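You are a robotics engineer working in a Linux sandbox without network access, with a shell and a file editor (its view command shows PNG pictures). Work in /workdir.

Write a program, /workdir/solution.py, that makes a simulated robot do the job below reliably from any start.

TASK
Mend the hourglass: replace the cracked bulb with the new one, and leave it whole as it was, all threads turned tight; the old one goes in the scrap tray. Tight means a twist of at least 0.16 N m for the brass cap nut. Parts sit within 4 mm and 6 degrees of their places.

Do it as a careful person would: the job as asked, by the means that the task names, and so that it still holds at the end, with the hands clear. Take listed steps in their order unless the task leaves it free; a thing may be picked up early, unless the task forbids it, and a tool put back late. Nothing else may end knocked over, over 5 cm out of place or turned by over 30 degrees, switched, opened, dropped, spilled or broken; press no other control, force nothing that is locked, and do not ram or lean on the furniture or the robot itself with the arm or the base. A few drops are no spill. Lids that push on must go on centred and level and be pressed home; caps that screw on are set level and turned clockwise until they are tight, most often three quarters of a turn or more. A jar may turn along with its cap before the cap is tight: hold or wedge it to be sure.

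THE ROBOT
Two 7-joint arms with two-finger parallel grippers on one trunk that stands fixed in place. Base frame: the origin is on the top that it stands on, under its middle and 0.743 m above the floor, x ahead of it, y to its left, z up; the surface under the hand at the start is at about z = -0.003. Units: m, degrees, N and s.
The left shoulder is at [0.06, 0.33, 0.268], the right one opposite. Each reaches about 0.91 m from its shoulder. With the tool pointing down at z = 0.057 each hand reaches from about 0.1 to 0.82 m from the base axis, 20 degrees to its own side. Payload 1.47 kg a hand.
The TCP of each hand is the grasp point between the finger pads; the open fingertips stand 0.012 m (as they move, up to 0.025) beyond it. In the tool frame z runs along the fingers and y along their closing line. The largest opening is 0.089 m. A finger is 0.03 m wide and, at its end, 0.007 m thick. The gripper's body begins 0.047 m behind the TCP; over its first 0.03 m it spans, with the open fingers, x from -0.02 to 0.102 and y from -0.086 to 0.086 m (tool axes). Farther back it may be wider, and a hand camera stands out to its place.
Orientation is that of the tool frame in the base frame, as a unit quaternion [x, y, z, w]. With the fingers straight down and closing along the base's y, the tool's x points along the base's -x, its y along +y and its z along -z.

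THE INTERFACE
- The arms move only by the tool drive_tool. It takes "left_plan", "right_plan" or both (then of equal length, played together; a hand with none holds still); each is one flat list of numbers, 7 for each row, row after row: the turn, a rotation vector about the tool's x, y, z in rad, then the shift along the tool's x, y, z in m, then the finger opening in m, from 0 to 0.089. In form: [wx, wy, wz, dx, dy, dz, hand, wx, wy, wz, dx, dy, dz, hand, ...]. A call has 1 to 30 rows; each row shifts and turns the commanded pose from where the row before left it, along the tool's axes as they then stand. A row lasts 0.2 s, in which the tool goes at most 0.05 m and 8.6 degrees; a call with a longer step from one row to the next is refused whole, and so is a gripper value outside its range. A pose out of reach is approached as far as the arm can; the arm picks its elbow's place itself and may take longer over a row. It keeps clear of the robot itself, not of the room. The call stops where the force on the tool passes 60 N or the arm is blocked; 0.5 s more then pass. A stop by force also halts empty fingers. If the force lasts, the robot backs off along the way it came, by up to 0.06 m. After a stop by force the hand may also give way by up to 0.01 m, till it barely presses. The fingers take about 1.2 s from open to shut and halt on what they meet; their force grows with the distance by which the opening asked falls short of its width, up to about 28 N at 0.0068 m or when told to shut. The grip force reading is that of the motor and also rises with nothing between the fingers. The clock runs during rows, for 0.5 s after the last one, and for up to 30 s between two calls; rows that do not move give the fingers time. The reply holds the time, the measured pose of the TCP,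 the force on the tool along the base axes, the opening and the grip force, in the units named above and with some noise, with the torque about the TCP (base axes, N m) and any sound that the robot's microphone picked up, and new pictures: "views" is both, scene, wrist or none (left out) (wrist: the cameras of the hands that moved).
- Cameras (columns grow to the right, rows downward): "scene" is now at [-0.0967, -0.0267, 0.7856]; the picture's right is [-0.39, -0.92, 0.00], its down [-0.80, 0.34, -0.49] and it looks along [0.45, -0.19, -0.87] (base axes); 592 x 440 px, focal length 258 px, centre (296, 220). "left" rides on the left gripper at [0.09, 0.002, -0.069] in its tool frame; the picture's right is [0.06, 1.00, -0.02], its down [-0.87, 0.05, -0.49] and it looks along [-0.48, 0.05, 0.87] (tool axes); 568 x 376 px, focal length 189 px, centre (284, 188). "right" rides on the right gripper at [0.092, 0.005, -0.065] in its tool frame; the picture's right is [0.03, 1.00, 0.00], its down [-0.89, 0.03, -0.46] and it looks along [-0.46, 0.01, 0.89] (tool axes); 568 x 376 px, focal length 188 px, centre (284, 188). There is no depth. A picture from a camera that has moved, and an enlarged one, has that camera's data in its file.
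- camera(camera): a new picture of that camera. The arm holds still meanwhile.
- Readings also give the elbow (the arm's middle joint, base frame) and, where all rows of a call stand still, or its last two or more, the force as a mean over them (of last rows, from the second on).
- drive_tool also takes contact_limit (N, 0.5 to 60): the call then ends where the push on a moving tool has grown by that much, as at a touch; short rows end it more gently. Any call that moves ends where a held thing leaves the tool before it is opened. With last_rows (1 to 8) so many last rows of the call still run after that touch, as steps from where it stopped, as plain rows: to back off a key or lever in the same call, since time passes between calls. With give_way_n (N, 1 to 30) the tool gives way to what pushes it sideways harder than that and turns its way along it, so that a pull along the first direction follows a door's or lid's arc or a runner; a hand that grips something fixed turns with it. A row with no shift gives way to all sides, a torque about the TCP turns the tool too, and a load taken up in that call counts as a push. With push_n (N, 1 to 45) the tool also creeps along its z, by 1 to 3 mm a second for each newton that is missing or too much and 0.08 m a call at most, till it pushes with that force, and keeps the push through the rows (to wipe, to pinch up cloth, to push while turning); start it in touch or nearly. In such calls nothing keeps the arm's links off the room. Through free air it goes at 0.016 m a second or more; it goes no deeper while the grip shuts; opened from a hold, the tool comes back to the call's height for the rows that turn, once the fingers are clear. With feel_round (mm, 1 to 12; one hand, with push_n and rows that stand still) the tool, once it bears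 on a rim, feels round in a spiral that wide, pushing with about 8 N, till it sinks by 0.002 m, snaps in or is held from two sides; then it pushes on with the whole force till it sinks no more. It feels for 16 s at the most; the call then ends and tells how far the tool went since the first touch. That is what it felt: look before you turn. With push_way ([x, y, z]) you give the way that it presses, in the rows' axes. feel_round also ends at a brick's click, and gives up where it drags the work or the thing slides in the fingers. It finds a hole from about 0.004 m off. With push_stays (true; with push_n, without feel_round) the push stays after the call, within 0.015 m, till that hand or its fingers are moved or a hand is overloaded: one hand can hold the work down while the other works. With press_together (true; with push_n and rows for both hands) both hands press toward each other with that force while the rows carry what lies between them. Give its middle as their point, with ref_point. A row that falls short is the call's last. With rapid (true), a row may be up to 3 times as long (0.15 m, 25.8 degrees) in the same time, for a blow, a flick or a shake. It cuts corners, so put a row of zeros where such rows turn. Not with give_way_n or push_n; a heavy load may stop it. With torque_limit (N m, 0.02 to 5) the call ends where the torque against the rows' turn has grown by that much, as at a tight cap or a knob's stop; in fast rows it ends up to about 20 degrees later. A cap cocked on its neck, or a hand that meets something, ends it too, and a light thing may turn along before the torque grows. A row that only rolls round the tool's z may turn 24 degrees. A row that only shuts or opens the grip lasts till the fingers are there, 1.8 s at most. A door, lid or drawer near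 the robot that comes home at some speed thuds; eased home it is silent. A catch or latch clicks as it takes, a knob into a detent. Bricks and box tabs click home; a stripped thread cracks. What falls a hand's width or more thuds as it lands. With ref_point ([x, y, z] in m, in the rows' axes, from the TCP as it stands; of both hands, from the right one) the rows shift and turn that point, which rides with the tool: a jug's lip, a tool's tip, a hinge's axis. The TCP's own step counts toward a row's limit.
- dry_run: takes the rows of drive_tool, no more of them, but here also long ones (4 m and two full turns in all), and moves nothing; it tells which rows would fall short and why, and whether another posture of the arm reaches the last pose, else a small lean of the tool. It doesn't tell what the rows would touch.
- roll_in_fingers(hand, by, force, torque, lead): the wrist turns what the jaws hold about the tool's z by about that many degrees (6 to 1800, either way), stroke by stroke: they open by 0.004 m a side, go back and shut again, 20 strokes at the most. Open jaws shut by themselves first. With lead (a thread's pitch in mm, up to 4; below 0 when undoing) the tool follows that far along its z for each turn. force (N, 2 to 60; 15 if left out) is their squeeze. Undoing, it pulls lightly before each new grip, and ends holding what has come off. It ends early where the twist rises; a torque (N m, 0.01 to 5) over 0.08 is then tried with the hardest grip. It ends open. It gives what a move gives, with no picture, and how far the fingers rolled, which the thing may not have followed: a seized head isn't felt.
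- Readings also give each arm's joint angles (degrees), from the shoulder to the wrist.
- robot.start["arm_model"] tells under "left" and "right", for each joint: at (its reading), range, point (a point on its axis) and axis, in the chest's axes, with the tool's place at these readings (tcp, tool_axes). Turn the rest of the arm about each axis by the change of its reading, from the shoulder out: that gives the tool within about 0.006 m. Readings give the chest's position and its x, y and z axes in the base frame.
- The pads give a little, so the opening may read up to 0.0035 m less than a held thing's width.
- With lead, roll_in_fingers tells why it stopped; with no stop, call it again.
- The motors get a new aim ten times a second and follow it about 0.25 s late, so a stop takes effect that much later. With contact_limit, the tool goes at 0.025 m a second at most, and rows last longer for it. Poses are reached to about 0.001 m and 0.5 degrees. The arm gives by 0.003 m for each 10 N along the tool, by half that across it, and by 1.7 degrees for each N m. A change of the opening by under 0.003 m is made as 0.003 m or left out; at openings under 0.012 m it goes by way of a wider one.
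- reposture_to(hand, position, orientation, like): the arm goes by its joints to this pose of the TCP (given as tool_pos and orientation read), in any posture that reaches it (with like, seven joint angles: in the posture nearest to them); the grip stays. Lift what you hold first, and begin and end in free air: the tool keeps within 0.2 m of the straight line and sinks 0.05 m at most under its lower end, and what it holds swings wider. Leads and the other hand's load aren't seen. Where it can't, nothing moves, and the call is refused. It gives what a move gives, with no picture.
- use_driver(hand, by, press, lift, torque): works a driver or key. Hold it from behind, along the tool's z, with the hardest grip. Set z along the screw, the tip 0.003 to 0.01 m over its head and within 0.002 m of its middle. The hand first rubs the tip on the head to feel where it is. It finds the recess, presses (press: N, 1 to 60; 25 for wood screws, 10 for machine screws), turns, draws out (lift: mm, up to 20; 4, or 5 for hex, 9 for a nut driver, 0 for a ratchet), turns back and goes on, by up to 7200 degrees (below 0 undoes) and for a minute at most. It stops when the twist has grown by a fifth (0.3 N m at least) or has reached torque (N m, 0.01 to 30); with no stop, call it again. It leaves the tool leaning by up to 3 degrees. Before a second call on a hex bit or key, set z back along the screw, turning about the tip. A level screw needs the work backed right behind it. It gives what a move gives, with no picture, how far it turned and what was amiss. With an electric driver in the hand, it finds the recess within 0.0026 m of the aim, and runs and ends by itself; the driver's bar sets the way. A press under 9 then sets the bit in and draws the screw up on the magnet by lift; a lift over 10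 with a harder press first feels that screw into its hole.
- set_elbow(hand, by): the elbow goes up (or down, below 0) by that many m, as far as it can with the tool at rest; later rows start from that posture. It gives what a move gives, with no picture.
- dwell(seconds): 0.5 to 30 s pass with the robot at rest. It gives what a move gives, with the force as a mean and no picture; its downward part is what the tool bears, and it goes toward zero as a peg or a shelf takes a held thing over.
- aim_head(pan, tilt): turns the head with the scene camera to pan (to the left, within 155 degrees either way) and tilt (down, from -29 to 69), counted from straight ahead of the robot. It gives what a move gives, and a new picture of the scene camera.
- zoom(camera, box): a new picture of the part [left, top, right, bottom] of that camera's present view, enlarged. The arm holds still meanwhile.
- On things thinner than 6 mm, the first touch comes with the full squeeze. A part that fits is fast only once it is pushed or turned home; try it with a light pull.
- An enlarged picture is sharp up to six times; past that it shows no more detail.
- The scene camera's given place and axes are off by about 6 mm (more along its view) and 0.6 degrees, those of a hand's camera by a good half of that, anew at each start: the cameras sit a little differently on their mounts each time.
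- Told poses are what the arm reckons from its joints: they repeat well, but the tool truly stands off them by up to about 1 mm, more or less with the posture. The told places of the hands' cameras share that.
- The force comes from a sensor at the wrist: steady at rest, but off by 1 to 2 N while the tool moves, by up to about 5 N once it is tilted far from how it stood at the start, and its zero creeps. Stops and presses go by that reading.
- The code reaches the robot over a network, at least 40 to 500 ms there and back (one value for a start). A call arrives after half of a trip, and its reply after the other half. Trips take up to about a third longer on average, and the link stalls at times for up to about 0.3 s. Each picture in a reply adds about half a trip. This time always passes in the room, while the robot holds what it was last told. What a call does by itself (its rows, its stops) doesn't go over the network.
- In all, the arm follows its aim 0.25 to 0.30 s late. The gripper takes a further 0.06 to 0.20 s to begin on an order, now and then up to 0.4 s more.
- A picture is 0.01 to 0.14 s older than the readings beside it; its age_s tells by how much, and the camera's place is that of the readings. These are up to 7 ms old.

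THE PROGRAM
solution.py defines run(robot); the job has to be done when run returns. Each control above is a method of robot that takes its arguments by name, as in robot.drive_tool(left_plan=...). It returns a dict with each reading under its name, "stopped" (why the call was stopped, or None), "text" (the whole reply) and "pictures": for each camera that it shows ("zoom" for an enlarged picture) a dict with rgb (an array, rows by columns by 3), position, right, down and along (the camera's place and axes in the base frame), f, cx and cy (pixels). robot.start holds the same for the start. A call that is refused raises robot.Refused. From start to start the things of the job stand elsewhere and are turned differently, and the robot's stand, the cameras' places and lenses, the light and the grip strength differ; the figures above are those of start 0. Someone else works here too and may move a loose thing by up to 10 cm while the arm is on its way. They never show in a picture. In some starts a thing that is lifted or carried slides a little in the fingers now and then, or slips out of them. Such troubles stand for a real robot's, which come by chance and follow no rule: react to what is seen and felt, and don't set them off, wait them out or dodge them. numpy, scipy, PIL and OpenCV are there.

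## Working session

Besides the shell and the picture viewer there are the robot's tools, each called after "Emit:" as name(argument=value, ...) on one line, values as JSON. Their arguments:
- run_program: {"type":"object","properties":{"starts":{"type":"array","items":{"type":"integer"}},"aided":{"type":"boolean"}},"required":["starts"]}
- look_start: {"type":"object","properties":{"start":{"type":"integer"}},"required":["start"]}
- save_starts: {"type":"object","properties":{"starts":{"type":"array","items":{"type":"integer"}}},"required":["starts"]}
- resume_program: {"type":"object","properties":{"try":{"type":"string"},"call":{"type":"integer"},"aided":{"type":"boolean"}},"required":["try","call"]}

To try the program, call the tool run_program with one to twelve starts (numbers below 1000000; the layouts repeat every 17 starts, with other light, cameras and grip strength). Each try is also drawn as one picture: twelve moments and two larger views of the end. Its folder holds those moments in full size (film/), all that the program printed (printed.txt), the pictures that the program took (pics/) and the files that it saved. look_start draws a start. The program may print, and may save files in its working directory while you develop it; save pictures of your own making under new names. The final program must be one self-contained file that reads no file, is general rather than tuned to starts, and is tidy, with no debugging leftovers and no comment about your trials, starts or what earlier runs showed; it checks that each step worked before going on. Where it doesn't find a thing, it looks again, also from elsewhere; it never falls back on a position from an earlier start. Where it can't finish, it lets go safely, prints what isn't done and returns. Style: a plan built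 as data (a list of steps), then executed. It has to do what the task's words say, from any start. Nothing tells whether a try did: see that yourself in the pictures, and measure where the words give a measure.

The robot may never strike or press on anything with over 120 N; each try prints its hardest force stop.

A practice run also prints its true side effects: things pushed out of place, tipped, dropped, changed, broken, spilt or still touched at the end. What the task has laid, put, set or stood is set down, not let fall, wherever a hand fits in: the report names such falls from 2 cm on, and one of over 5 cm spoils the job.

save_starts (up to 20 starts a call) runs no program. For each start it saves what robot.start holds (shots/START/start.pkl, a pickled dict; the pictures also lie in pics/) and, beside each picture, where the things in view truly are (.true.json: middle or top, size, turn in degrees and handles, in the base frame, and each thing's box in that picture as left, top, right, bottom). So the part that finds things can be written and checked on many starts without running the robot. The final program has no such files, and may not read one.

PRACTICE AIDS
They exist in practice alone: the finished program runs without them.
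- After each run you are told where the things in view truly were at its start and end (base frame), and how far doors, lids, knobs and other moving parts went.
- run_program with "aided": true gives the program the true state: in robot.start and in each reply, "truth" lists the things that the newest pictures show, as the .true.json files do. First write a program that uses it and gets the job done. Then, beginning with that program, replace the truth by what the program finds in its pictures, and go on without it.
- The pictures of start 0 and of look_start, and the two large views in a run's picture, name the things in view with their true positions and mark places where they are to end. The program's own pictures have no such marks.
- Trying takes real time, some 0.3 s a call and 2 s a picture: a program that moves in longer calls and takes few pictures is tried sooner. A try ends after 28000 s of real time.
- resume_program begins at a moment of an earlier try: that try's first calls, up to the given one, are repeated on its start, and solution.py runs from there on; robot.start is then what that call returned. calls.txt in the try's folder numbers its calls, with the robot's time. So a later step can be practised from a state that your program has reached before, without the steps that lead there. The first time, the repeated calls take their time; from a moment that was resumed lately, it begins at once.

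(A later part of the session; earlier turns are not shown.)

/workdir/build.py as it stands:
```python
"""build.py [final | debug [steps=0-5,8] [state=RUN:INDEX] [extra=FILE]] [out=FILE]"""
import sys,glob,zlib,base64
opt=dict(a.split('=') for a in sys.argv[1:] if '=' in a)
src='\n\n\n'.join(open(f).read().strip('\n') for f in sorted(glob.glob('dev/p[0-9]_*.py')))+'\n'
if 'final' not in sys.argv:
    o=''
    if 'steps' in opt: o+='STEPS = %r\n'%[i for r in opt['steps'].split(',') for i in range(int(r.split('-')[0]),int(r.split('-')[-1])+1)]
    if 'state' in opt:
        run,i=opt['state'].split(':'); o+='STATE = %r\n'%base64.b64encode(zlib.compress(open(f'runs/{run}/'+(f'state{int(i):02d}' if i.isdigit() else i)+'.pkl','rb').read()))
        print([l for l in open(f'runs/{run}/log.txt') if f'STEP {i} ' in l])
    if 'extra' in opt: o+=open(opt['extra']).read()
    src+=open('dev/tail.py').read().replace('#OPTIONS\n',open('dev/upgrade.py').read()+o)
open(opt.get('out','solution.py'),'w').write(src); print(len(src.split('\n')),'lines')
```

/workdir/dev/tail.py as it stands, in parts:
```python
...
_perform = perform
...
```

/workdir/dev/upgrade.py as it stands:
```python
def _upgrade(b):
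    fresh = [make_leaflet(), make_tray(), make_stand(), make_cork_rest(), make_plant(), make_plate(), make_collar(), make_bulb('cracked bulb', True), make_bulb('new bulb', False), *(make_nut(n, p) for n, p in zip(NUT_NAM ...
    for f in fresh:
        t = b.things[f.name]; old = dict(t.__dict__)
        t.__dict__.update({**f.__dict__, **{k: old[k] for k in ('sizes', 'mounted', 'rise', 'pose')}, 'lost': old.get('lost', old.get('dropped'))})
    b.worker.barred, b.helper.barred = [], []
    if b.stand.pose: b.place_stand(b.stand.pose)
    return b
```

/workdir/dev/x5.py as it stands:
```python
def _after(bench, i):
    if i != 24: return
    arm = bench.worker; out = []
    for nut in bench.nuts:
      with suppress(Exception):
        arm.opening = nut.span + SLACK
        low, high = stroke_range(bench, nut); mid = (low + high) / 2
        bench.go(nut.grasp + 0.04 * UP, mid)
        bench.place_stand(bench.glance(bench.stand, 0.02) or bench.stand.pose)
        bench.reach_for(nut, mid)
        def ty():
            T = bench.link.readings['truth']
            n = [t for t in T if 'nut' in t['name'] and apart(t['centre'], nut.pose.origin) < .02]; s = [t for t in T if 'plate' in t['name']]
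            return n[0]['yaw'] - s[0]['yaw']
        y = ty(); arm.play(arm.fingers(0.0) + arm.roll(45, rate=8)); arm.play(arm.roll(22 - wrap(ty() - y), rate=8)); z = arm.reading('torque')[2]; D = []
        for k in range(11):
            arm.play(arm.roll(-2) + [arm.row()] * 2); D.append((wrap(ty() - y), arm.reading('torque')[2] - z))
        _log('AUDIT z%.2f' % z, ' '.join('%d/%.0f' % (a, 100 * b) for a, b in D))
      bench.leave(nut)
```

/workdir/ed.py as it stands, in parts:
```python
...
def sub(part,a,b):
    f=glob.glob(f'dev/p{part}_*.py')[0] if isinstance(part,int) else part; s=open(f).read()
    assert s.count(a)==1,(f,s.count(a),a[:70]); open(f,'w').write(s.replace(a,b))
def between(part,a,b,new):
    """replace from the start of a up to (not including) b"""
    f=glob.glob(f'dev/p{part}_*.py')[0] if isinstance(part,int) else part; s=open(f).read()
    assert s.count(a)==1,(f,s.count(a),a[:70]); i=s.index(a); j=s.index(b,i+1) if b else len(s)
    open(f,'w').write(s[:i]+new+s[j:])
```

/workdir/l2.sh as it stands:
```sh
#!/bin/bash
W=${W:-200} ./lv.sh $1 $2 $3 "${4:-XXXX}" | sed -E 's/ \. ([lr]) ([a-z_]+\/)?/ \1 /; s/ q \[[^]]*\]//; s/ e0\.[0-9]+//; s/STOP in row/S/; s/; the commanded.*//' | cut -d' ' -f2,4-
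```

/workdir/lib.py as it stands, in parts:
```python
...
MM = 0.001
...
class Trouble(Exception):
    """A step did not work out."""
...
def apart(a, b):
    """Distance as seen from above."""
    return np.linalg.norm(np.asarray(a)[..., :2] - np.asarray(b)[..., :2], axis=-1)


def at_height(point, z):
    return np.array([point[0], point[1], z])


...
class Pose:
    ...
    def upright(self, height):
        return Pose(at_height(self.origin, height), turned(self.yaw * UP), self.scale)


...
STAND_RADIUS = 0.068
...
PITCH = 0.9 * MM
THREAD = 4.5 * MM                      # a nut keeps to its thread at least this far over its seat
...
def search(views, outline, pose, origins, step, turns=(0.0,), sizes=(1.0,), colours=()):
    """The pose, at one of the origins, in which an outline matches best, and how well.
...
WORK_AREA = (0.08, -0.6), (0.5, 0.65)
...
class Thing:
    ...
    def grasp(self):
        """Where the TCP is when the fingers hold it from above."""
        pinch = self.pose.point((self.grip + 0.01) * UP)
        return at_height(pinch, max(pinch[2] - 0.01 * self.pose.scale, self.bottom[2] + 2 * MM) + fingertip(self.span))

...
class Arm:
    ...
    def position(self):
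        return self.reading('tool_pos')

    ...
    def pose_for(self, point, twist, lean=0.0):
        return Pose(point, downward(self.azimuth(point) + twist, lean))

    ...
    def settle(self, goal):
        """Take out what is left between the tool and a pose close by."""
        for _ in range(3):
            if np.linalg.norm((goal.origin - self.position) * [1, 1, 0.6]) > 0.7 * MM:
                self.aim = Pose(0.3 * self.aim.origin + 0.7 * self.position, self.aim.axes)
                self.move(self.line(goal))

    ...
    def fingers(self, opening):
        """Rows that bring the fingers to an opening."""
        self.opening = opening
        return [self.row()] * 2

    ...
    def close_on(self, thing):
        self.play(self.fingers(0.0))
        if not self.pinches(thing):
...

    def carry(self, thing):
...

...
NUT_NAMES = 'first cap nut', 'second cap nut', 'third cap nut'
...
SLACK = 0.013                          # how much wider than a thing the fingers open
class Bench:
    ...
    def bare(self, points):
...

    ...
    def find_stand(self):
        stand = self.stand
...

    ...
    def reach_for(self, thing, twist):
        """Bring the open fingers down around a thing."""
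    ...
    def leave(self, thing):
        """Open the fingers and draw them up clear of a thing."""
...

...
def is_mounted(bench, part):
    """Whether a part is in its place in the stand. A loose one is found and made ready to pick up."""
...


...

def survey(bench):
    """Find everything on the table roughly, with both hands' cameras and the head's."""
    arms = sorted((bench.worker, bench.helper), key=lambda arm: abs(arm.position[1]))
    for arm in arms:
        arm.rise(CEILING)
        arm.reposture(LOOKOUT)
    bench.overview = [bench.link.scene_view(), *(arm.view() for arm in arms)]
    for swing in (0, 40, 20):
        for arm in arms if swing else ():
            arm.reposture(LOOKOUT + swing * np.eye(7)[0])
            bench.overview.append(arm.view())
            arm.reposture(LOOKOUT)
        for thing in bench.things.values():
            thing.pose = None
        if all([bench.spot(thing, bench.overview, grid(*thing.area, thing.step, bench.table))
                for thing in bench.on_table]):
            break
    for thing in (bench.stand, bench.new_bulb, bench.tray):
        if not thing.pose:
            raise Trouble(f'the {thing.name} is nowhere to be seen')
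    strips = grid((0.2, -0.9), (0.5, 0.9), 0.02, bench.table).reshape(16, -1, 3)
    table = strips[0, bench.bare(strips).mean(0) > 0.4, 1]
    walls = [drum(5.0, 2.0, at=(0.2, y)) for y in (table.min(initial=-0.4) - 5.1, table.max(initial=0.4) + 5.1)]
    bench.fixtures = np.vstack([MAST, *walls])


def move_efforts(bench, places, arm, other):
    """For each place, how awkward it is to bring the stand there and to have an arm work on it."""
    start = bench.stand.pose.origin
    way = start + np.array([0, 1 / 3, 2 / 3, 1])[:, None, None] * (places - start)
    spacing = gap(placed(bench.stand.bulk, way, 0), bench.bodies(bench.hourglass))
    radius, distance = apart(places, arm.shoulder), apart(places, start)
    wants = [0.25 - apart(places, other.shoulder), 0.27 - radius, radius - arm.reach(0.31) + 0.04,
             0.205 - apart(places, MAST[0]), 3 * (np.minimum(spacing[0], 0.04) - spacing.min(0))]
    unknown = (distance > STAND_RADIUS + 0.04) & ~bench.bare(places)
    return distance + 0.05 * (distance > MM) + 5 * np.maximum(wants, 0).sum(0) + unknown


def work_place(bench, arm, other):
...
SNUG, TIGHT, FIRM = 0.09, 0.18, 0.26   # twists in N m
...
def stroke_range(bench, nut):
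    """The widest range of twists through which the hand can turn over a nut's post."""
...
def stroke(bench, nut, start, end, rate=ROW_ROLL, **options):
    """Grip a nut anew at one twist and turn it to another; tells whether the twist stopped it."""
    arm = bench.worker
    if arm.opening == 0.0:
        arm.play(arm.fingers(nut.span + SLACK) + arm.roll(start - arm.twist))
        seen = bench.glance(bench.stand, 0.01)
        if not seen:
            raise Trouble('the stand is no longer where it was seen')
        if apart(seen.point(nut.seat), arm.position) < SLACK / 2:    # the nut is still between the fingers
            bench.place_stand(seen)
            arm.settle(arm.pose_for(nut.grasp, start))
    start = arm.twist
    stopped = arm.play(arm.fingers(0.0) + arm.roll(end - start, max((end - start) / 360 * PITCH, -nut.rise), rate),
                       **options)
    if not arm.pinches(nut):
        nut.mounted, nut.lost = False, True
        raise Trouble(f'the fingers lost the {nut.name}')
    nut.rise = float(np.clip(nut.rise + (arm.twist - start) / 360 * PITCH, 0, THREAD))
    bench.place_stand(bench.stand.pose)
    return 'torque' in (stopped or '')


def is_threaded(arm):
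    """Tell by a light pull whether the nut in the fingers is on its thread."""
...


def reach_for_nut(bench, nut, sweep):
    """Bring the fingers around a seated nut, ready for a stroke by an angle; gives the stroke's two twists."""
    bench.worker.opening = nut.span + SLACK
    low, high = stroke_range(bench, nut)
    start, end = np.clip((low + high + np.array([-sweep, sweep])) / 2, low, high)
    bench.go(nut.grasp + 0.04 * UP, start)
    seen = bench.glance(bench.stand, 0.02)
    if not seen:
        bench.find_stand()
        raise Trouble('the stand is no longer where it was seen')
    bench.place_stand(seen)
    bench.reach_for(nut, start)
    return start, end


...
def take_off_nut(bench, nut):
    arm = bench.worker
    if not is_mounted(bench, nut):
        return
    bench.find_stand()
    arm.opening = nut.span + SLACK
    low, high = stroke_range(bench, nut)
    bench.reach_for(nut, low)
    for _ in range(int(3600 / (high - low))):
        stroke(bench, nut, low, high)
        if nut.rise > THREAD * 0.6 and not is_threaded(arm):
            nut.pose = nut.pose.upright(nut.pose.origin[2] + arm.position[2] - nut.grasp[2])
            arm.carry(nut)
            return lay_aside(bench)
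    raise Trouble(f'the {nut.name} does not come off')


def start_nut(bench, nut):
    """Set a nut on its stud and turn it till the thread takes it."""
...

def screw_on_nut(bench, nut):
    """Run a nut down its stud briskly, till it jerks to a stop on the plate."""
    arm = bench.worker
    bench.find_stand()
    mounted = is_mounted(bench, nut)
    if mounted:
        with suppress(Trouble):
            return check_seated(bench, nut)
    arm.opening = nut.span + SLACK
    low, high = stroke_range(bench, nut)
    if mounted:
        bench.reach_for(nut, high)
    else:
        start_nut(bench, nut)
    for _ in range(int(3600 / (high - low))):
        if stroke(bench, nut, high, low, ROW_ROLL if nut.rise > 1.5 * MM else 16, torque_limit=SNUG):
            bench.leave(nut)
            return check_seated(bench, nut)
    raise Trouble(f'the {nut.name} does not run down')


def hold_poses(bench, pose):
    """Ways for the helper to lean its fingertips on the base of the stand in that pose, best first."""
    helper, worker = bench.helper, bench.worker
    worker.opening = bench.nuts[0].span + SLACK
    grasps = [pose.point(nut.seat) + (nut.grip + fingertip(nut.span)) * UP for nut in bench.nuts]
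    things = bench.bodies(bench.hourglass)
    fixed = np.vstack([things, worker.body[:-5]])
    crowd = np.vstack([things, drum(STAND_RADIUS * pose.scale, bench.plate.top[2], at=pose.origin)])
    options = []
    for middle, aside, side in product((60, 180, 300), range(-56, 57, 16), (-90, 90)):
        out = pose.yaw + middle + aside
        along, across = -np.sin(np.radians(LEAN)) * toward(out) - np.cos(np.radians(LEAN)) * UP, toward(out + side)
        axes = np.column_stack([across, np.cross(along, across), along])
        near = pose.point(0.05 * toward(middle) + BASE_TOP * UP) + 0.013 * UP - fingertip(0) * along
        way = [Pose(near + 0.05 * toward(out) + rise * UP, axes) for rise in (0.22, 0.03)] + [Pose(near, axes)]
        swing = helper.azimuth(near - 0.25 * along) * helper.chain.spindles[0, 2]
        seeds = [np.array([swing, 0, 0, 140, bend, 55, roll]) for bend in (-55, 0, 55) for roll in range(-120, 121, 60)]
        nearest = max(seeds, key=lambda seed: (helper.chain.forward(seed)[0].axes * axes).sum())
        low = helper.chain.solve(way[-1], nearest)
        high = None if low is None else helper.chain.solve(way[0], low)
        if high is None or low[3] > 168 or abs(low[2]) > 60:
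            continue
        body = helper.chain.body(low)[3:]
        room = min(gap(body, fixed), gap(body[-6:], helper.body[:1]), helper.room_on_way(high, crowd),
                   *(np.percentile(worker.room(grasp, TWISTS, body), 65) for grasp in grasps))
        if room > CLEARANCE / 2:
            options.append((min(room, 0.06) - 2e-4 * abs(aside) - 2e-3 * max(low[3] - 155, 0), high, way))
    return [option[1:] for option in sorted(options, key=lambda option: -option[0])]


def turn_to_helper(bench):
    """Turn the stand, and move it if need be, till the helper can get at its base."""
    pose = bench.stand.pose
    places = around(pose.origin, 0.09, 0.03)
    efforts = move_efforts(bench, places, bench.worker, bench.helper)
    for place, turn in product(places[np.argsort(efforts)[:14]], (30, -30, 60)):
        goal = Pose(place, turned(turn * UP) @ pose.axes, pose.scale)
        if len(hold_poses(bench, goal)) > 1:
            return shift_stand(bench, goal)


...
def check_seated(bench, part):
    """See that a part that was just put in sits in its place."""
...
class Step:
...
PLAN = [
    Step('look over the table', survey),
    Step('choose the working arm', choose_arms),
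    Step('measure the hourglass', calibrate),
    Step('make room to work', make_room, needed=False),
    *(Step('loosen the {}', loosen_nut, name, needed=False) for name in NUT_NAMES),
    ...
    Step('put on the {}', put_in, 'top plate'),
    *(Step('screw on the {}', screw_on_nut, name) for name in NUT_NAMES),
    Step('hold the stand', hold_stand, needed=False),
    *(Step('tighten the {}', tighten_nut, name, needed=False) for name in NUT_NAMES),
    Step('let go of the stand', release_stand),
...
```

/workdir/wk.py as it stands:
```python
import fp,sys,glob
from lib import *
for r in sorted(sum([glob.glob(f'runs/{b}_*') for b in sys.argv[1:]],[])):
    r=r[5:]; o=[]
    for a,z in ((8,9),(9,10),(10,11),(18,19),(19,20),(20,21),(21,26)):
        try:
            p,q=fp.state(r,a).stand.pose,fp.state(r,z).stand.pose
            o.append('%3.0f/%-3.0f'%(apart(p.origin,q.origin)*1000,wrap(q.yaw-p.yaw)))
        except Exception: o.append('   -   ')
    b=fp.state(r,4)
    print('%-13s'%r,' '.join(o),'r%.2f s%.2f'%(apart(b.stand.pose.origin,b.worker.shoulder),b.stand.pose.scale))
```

View /workdir/runs/032_start128/film.png

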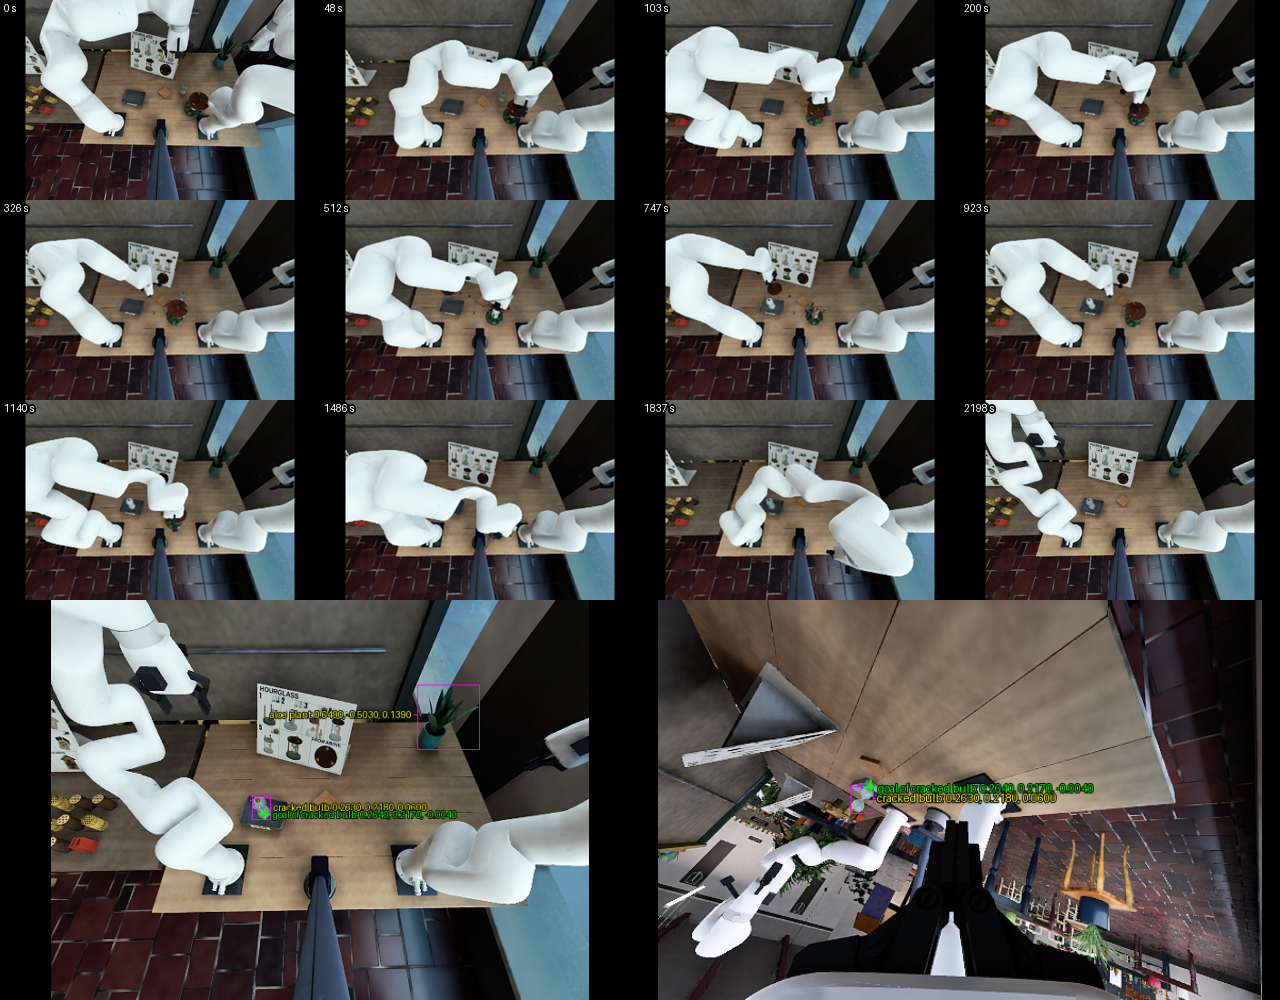

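```bash
cd /workdir; ./l2.sh 032_start128 488 512 | cut -c1-150; ./l2.sh 032_start128 560 576 | cut -c1-150;  ./l2.sh 032_start128 604 609 | cut -c1-150; grep -n "WORK_AREA\|MAST *=" dev/p*.py | head; sed -n '/^def make_stand/,/^def make_[a-z]*(/p' dev/p4_things.py
```

```text
488 l settle/move 1 [.3666 .0875 .0182] tw-40 F [-.1,0.0,-.1] T .02 w .0316
489 l pick/close_on 2 [.3666 .0875 .0182] tw-40 F [-.1,-.1,-.3] T .01 w .0188
490 l lift/creep 8 [.3658 .0872 .0391] tw-40 F [.2,0.3,-.5] T .01 w .0188
491 l go 26 [ .1342 -.0635 .2034] tw152 F [.3,0.1,-.2] T .01 w .0188
492 l lower/creep 20 [ .1342 -.0639 .187 ] tw152 F [.0,0.2,0.4] T .01 w .0188 S 14 contact
493 l lower/creep 9 [ .1344 -.0643 .187 ] tw152 F [.3,0.0,0.6] T .01 w .0188 S 3 contact
493 lowered 1.2
494 l screw_on_nut/start_nut 12 [ .1343 -.0641 .1869] tw-104 F [.3,-.3,4.4] T .02 w .0188
495 l is_threaded/creep 14 [ .1341 -.0639 .1992] tw-104 F [.2,0.1,-.6] T .01 w .0188
496 l go 15 [ .1357 -.0631 .203 ] tw152 F [.1,-.2,-.4] T .01 w .0188
497 l lower/creep 20 [ .1359 -.0637 .1866] tw152 F [.4,0.5,0.7] T .01 w .0188 S 14 contact
498 l lower/creep 9 [ .136 -.0635 .1866] tw152 F [-.1,0.2,0.3] T .01 w .0188 S 3 contact
498 lowered .8
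499 l screw_on_nut/start_nut 12 [ .1355 -.0639 .1866] tw-104 F [.4,-.3,4.3] T .01 w .0188
500 l is_threaded/creep 14 [ .1362 -.0627 .1986] tw-104 F [-.2,0.2,-.6] T .01 w .0188
501 l go 15 [ .1348 -.0619 .2036] tw152 F [-.1,0.0,-.4] T .01 w .0188
502 l lower/creep 20 [ .1345 -.0626 .1866] tw152 F [-.1,0.5,0.6] T .01 w .0188 S 14 contact
503 l lower/creep 9 [ .1343 -.0619 .1866] tw152 F [.3,0.1,0.2] T .01 w .0188 S 3 contact
503 lowered .8
504 l screw_on_nut/start_nut 12 [ .1345 -.0623 .1865] tw-104 F [.3,-.6,4.1] T .02 w .0188
505 l is_threaded/creep 14 [ .1346 -.0622 .1986] tw-104 F [.0,0.5,-.6] T .0 w .0188
506 l go 15 [ .1333 -.0623 .2026] tw152 F [.0,0.0,-.5] T .01 w .0188
507 l lower/creep 20 [ .1335 -.0628 .1864] tw152 F [.1,0.2,0.4] T .02 w .0188 S 14 contact
508 l lower/creep 9 [ .1338 -.0625 .1864] tw152 F [-.1,0.3,0.0] T .02 w .0188 S 3 contact
508 lowered .6
509 l screw_on_nut/start_nut 12 [ .1335 -.0633 .1862] tw-104 F [.5,0.7,4.5] T .02 w .0188
510 l is_threaded/creep 14 [ .1335 -.0626 .1983] tw-104 F [-.3,0.4,-.6] T .01 w .0188
511 l go 15 [ .1324 -.0632 .2029] tw152 F [.0,0.3,-.3] T .02 w .0188
512 l lower/creep 20 [ .1332 -.0637 .1858] tw152 F [-.3,0.1,0.6] T .01 w .0188 S 14 contact
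560 l reach_for/creep 6 [ .3354 -.1806 .0177] tw-0 F [.3,0.0,-.1] T .02 w .0319
561 l pick/close_on 2 [ .3354 -.1807 .0179] tw-0 F [.2,0.1,0.0] T .02 w .0188
562 l lift/creep 7 [ .3351 -.1803 .0394] tw-0 F [.3,0.2,-.9] T .01 w .0188
563 l go 24 [ .1291 -.0594 .2032] tw152 F [.0,-.1,-.5] T .01 w .0188
564 l settle/move 1 [ .1279 -.0602 .2028] tw152 F [-.2,-.1,-.3] T .01 w .0188
565 l lower/creep 20 [ .1282 -.0611 .1869] tw152 F [-.1,-.8,0.2] T .02 w .0188 S 13 contact
566 l lower/creep 9 [ .1282 -.061 .1869] tw152 F [-.3,0.0,0.3] T .02 w .0188 S 2 contact
566 lowered 1.4
567 l screw_on_nut/start_nut 12 [ .1281 -.0608 .1863] tw-96 F [-.2,1.0,3.3] T .03 w .0188
568 l is_threaded/creep 14 [ .1277 -.0599 .1862] tw-96 F [-.2,0.6,-.2] T .01 w .0188 S 5 contact
569 l is_threaded/creep 13 [ .1278 -.0606 .1863] tw-96 F [-.4,0.9,-.8] T .02 w .0188 S 4 contact
570 l screw_on_nut/stroke 13 [ .1285 -.0604 .1864] tw152 F [.3,0.5,0.1] T .01 w .0316
571 fit match stand .48 [ .163 -.0969 -.0086] y16.3 t0.0 s0.954 moved [ .3 -.6 . ] | rise 4.1 
572 l settle/move 1 [ .1271 -.0628 .1845] tw152 F [.0,0.3,-.2] T .01 w .0316
573 l screw_on_nut/stroke 13 [ .1264 -.0629 .184 ] tw-96 F [.6,0.3,0.2] T .02 w .0188
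574 l screw_on_nut/stroke 13 [ .1267 -.0628 .1835] tw152 F [.2,0.2,-.1] T .01 w .0319
575 fit match stand .47 [ .1593 -.0991 -.0086] y16.0 t0.0 s0.954 moved [-3.6 -2.2 . ] | rise 3.4 
576 l settle/move 1 [ .1234 -.0652 .185 ] tw152 F [.2,0.6,0.0] T .01 w .0319
604 fit match stand .56 [ .143 -.1114 -.0086] y13.9 t0.0 s0.954 moved [-1.7 -.9 . ] | rise .0 
605 l settle/move 1 [ .1094 -.0757 .1809] tw152 F [.1,0.4,0.0] T .01 w .0319
606 l settle/move 1 [ .1081 -.0757 .1809] tw152 F [.0,0.5,-.1] T .02 w .0319
607 l screw_on_nut/stroke 18 [ .1084 -.0759 .1808] tw-96 F [1.0,0.1,-.2] T .09 w .0185
608 l screw_on_nut/stroke 13 [ .1085 -.0755 .181 ] tw152 F [.3,0.2,0.4] T .01 w .0311
609 fit match stand .19 [ .1336 -.1186 -.0086] y1.1 t0.0 s0.954 moved [-9.4 -7.2 . ] | rise .0 
609 TROUBLE the stand is no longer where it was seen
dev/p4_things.py:15:WORK_AREA = (0.08, -0.6), (0.5, 0.65)
dev/p4_things.py:17:MAST = np.array([(0.0, 0.0, 0.03, 0.0, 1.0), (0.0, 0.0, 0.06, -0.02, 0.05)])
dev/p4_things.py:57:    area: tuple = WORK_AREA            # where it may be
dev/p6_bench.py:282:        places = grid(*WORK_AREA, 0.015, self.table)
dev/p7_fallen.py:63:            views = bench.wide_views(np.clip(middle[:2], *WORK_AREA))
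def make_stand():
    core = np.vstack([drum(STAND_RADIUS, BASE_TOP), *(drum(6 * MM, STUD_TOP, at=post) for post in POSTS)])
    return Thing('stand', np.vstack([BASE, copies(RIM, PLATE_SEAT * UP)]), drum(STAND_RADIUS, STUD_TOP), core=core,
                 sizes=(0.94, 1, 1.06), colours=[(GREEN, ring(0.055, 0.02, 12)), (WOOD, ring(0.1, 0.0))],
                 step=0.006, sure=0.06)


def make_bulb(name, cracked):
```

```bash
cd /workdir; python - <<'E'
import re,glob,numpy as np
tot=[];pecks=[];n=0;tth=[]
for f in sorted(glob.glob('runs/02[235679]_*/log.txt')+glob.glob('runs/030_*/log.txt')):
    step=-1;n+=1
    for l in open(f):
        m=re.search(r'STEP (\d+)',l)
        if m:
            if 14<=step<=16: pecks.append((k,rng,f[5:-8]))
            step=int(m.group(1));t=0;done=False;k=0;rng=0
        if 'does not get to the base' in l or 'do not bear' in l: tth.append(f[5:-8])
        m=re.search(r' tw(-?\d+) ',l)
        if m:
            tw=int(m.group(1))
            if 14<=step<=16 and not done:
                if re.search(r'start_nut \d',l): t=last-tw;k+=1;rng=t
                elif re.search(r'stroke \d',l) and tw<last:
                    t+=last-tw
                    if 'torque grew' in l: done=True; tot.append((t,f[5:-8]))
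            last=tw
print(n,len(tot),sorted(tot)[:10],np.percentile([t for t,_ in tot],[5,25,50,75,95,100]))
print([p for p in pecks if p[0]>1]); print([p for p in pecks if p[0]==1 and p[1]<290]); print(tth)
E
```

```text
71 161 [(1313, '029_start114'), (1634, '022_start6'), (1635, '022_start6'), (1638, '022_start6'), (1640, '026_start108'), (1641, '026_start108'), (1643, '026_start108'), (1647, '023_start40'), (1648, '023_start40'), (1667, '023_start40')] [1648. 1758. 2030. 2355. 2414. 2421.]
[]
[(1, 240, '023_start39'), (1, 160, '023_start43'), (1, 224, '023_start50'), (1, 264, '026_start111'), (1, 152, '026_start111'), (1, 208, '029_start118'), (1, 232, '030_start135')]
['022_start13']
```

```bash
cd /workdir; python - <<'E'
from ed import *
between(8,'def screw_on_nut(bench, nut):','def hold_poses','''def put_on_nut(bench, nut):
    """Run a nut part of the way down its stud, well short of where it could take the stand along."""
    arm = bench.worker
    bench.find_stand()
    mounted = is_mounted(bench, nut)
    arm.opening = nut.span + SLACK
    low, high = stroke_range(bench, nut)
    if mounted:
        bench.reach_for(nut, high)
        arm.close_on(nut)
    else:
        start_nut(bench, nut)
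    for _ in range(int(np.ceil((nut.rise - THREAD / 2) / PITCH * 360 / (high - low)))):
        stroke(bench, nut, high, low, torque_limit=SNUG)
    if not is_threaded(arm):
        carry_nut(arm, nut)
        raise Trouble(f'the {nut.name} does not stay on the thread')
    bench.leave(nut)


def screw_down_nut(bench, nut):
    start, end = reach_for_nut(bench, nut, -240)
    for _ in range(int(2400 / (start - end))):
        if stroke(bench, nut, start, end, 12, torque_limit=SNUG):
            bench.leave(nut)
            return check_seated(bench, nut)
    raise Trouble(f'the {nut.name} does not run down')


''')
sub(8,'''            nut.pose = nut.pose.upright(nut.pose.origin[2] + arm.position[2] - nut.grasp[2])
            arm.carry(nut)
''','''            carry_nut(arm, nut)
''')
sub(8,'''def reach_for_nut(''','''def carry_nut(arm, nut):
    """Note that a nut has come up off its stud with the fingers."""
    nut.pose = nut.pose.upright(nut.pose.origin[2] + arm.position[2] - nut.grasp[2])
    arm.carry(nut)


def reach_for_nut(''')
sub(8,'''    start, end = np.clip((low + high + np.array([-sweep, sweep])) / 2, low, high)
''','''    start, end = (low + high + np.sign([-sweep, sweep]) * min(abs(sweep), 0.8 * (high - low))) / 2
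''')
sub(8,'around a seated nut','around a nut on its stud')
sub(8,"arm.settle(arm.pose_for(nut.grasp, start))","arm.settle(arm.pose_for(at_height(0.6 * nut.grasp + 0.4 * arm.position, nut.grasp[2]), start))")
sub(8,'''    *(Step('screw on the {}', screw_on_nut, name) for name in NUT_NAMES),
    Step('hold the stand', hold_stand, needed=False),
''','''    *(Step('put on the {}', put_on_nut, name) for name in NUT_NAMES),
    Step('hold the stand', hold_stand),
    *(Step('screw down the {}', screw_down_nut, name, needed=False) for name in NUT_NAMES),
''')
sub(8,'''    unknown = (distance > STAND_RADIUS + 0.04) & ~bench.bare(places)
    return distance + 0.05 * (distance > MM) + 5 * np.maximum(wants, 0).sum(0) + unknown
''','''    unknown = (distance > STAND_RADIUS + 0.04) & ~bench.bare(places)
    beyond = apart(places, np.clip(places[:, :2], *WORK_AREA)) > 0
    return distance + 0.05 * (distance > MM) + 5 * np.maximum(wants, 0).sum(0) + NO_WAY * (unknown | beyond)
''')
sub(8,'''def survey(bench):''','''NO_WAY = 10.0                          # the awkwardness of a place where there may be no table


def survey(bench):''')
sub(8,'''    for place, turn in product(places[np.argsort(efforts)[:14]], (30, -30, 60)):''','''    for place, turn in product(places[np.argsort(efforts)[:min(14, np.sum(efforts < NO_WAY))]], (30, -30, 60)):''')
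E
grep -n "def apart" -A4 dev/p1_geometry.py; grep -n "def at_height" -A4 dev/p1_geometry.py
sed -i 's/((8,9),(9,10),(10,11),(18,19),(19,20),(20,21),(21,26))/((8,9),(9,10),(10,11),(18,19),(19,20),(20,21),(21,29))/' wk.py; sed -i 's/if i != 24/if i != 27/' dev/x5.py
python build.py final out=lib.py; awk 'length>120' lib.py; python mock.py 17 18 26 2>&1 | tail -4;  ./l2.sh 031_start130 656 730 | grep "shift_stand \|fit match" | cut -c1-130
```

```text
44:def apart(a, b):
45-    """Distance as seen from above."""
46-    return np.linalg.norm(np.asarray(a)[..., :2] - np.asarray(b)[..., :2], axis=-1)
47-
48-
49:def at_height(point, z):
50-    return np.array([point[0], point[1], z])
51-
52-
53-def turned(rotvec):
2059 lines
0 views 3 walls [-0.8   0.96] err [3, 2, 7, 3] 4s right [  0. -50.] shift [0. 0.] [304, 304, 304] 45,-50:d17,r58 46,-43:d16,r30 40,-56:d18,r48 44,-30:d16,r44 33,-60:d19,r56 hold 0 [ 54.  72.  -0.  47.  57.  64. -17.] 0s [304, 304, 304] t951 calls 484 pics 145
1 views 3 walls [-0.8  1. ] err [2, 1, 4, 2] 4s left [ 60. -85.] shift [0.03 0.01] [304, 304, 304] 21,2:d22,r21 39,9:d30,r31 42,17:d40,r27 48,27:d50,r55 18,-4:d16,r33 hold 0 [-14.   6.   2. 157.  42.  62. -75.] 0s [128, 304, 120] t1066 calls 550 pics 164
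9 views 3 walls [-0.76  1.  ] err [11, 3, 8, 1] 4s left [ 60. -85.] shift [-0.01  0.13] [304, 304, 304] 22,4:d16,r22 37,8:d28,r33 41,16:d35,r33 45,27:d46,r52 35,37:d51,r33 hold 0 [ 14.   8.   2. 153.  40.  63. -74.] 0s [104, 304, 72] t1097 calls 576 pics 171
660 fit match stand .47 [ .3523 -.0607 -.0023] y5.4 t0.0 s1.030 moved [ . -.2 -.1] 
664 fit match stand .45 [ .3528 -.0608 -.0022] y5.1 t0.0 s1.030 moved [ .6 -.1 . ] 
667 l put_back/shift_stand 6 [ .3529 -.0618 .2235] tw0 F [-.2,2.5,0.6] T -.02 w .0 S 6 held thing left the tool
673 fit match stand .51 [ .3521 -.0597 -.0019] y10.3 t0.0 s1.030 moved [-1.4 2.8 .3] 
675 fit match stand .38 [ .3521 -.0596 -.0022] y10.4 t0.0 s1.030 moved [. .1 . ] 
678 l put_back/shift_stand 2 [ .3514 -.0588 .2039] tw-0 F [-1.5,3.3,-11.6] T .0 w .0244
679 l put_back/shift_stand 2 [ .3604 -.05 .2084] tw-0 F [-1.1,3.0,-11.5] T -.02 w .0244
680 l put_back/shift_stand 4 [ .3614 -.052 .2084] tw-0 F [-1.1,4.0,3.0] T -.03 w .024
686 fit match stand .50 [ .3604 -.0511 -.0016] y11.7 t0.0 s1.030 moved [-1.1 .7 .6] 
690 fit match stand .49 [ .3605 -.0514 -.0021] y11.5 t0.0 s1.030 moved [ .1 -.2 .1] 
692 fit match stand .44 [ .3608 -.0518 -.0022] y10.6 t0.0 s1.030 moved [ .3 -.5 . ] 
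695 l <lambda>/shift_stand 5 [ .3607 -.0513 .22 ] tw16 F [-.9,3.0,-16.4] T -.01 w .0244
696 l <lambda>/shift_stand 16 [ .29 -.148 .2198] tw59 F [-.6,2.7,-16.5] T .01 w .0244
697 l <lambda>/shift_stand 11 [ .2905 -.1494 .2065] tw59 F [-.3,1.9,-5.5] T .01 w .0244
703 fit match stand .49 [ .2903 -.1479 -.0024] y40.4 t0.0 s1.030 moved [-.3 .9 -.2] 
707 fit match stand .48 [ .2904 -.1479 -.0027] y40.3 t0.0 s1.030 moved [ . . -.5] 
709 fit match stand .45 [ .2905 -.148 -.0022] y39.6 t0.0 s1.030 moved [ .2 -.1 . ] 
713 l put_back/shift_stand 6 [ .2894 -.1465 .2204] tw32 F [-1.2,3.5,-14.8] T -.01 w .0244
714 l put_back/shift_stand 16 [ .3598 -.049 .2216] tw-9 F [-1.2,2.8,-16.6] T .0 w .0244
715 l put_back/shift_stand 10 [ .3596 -.0502 .2064] tw-9 F [-1.6,2.6,-8.1] T -.03 w .0244
721 fit match stand .48 [ .3597 -.0493 -.0021] y13.3 t0.0 s1.030 moved [-1.2 1. .1] 
```

```bash
cd /workdir; cat > dev/x7.py <<'E'
def _after(bench, i):
    if i == 3 and int(bench.overview[0].rgb.sum()) % 2:
        print('forced hold:', _perform(bench, Step('hold', hold_stand)))
E
python build.py debug extra=dev/x7.py
```

```text
2199 lines
```

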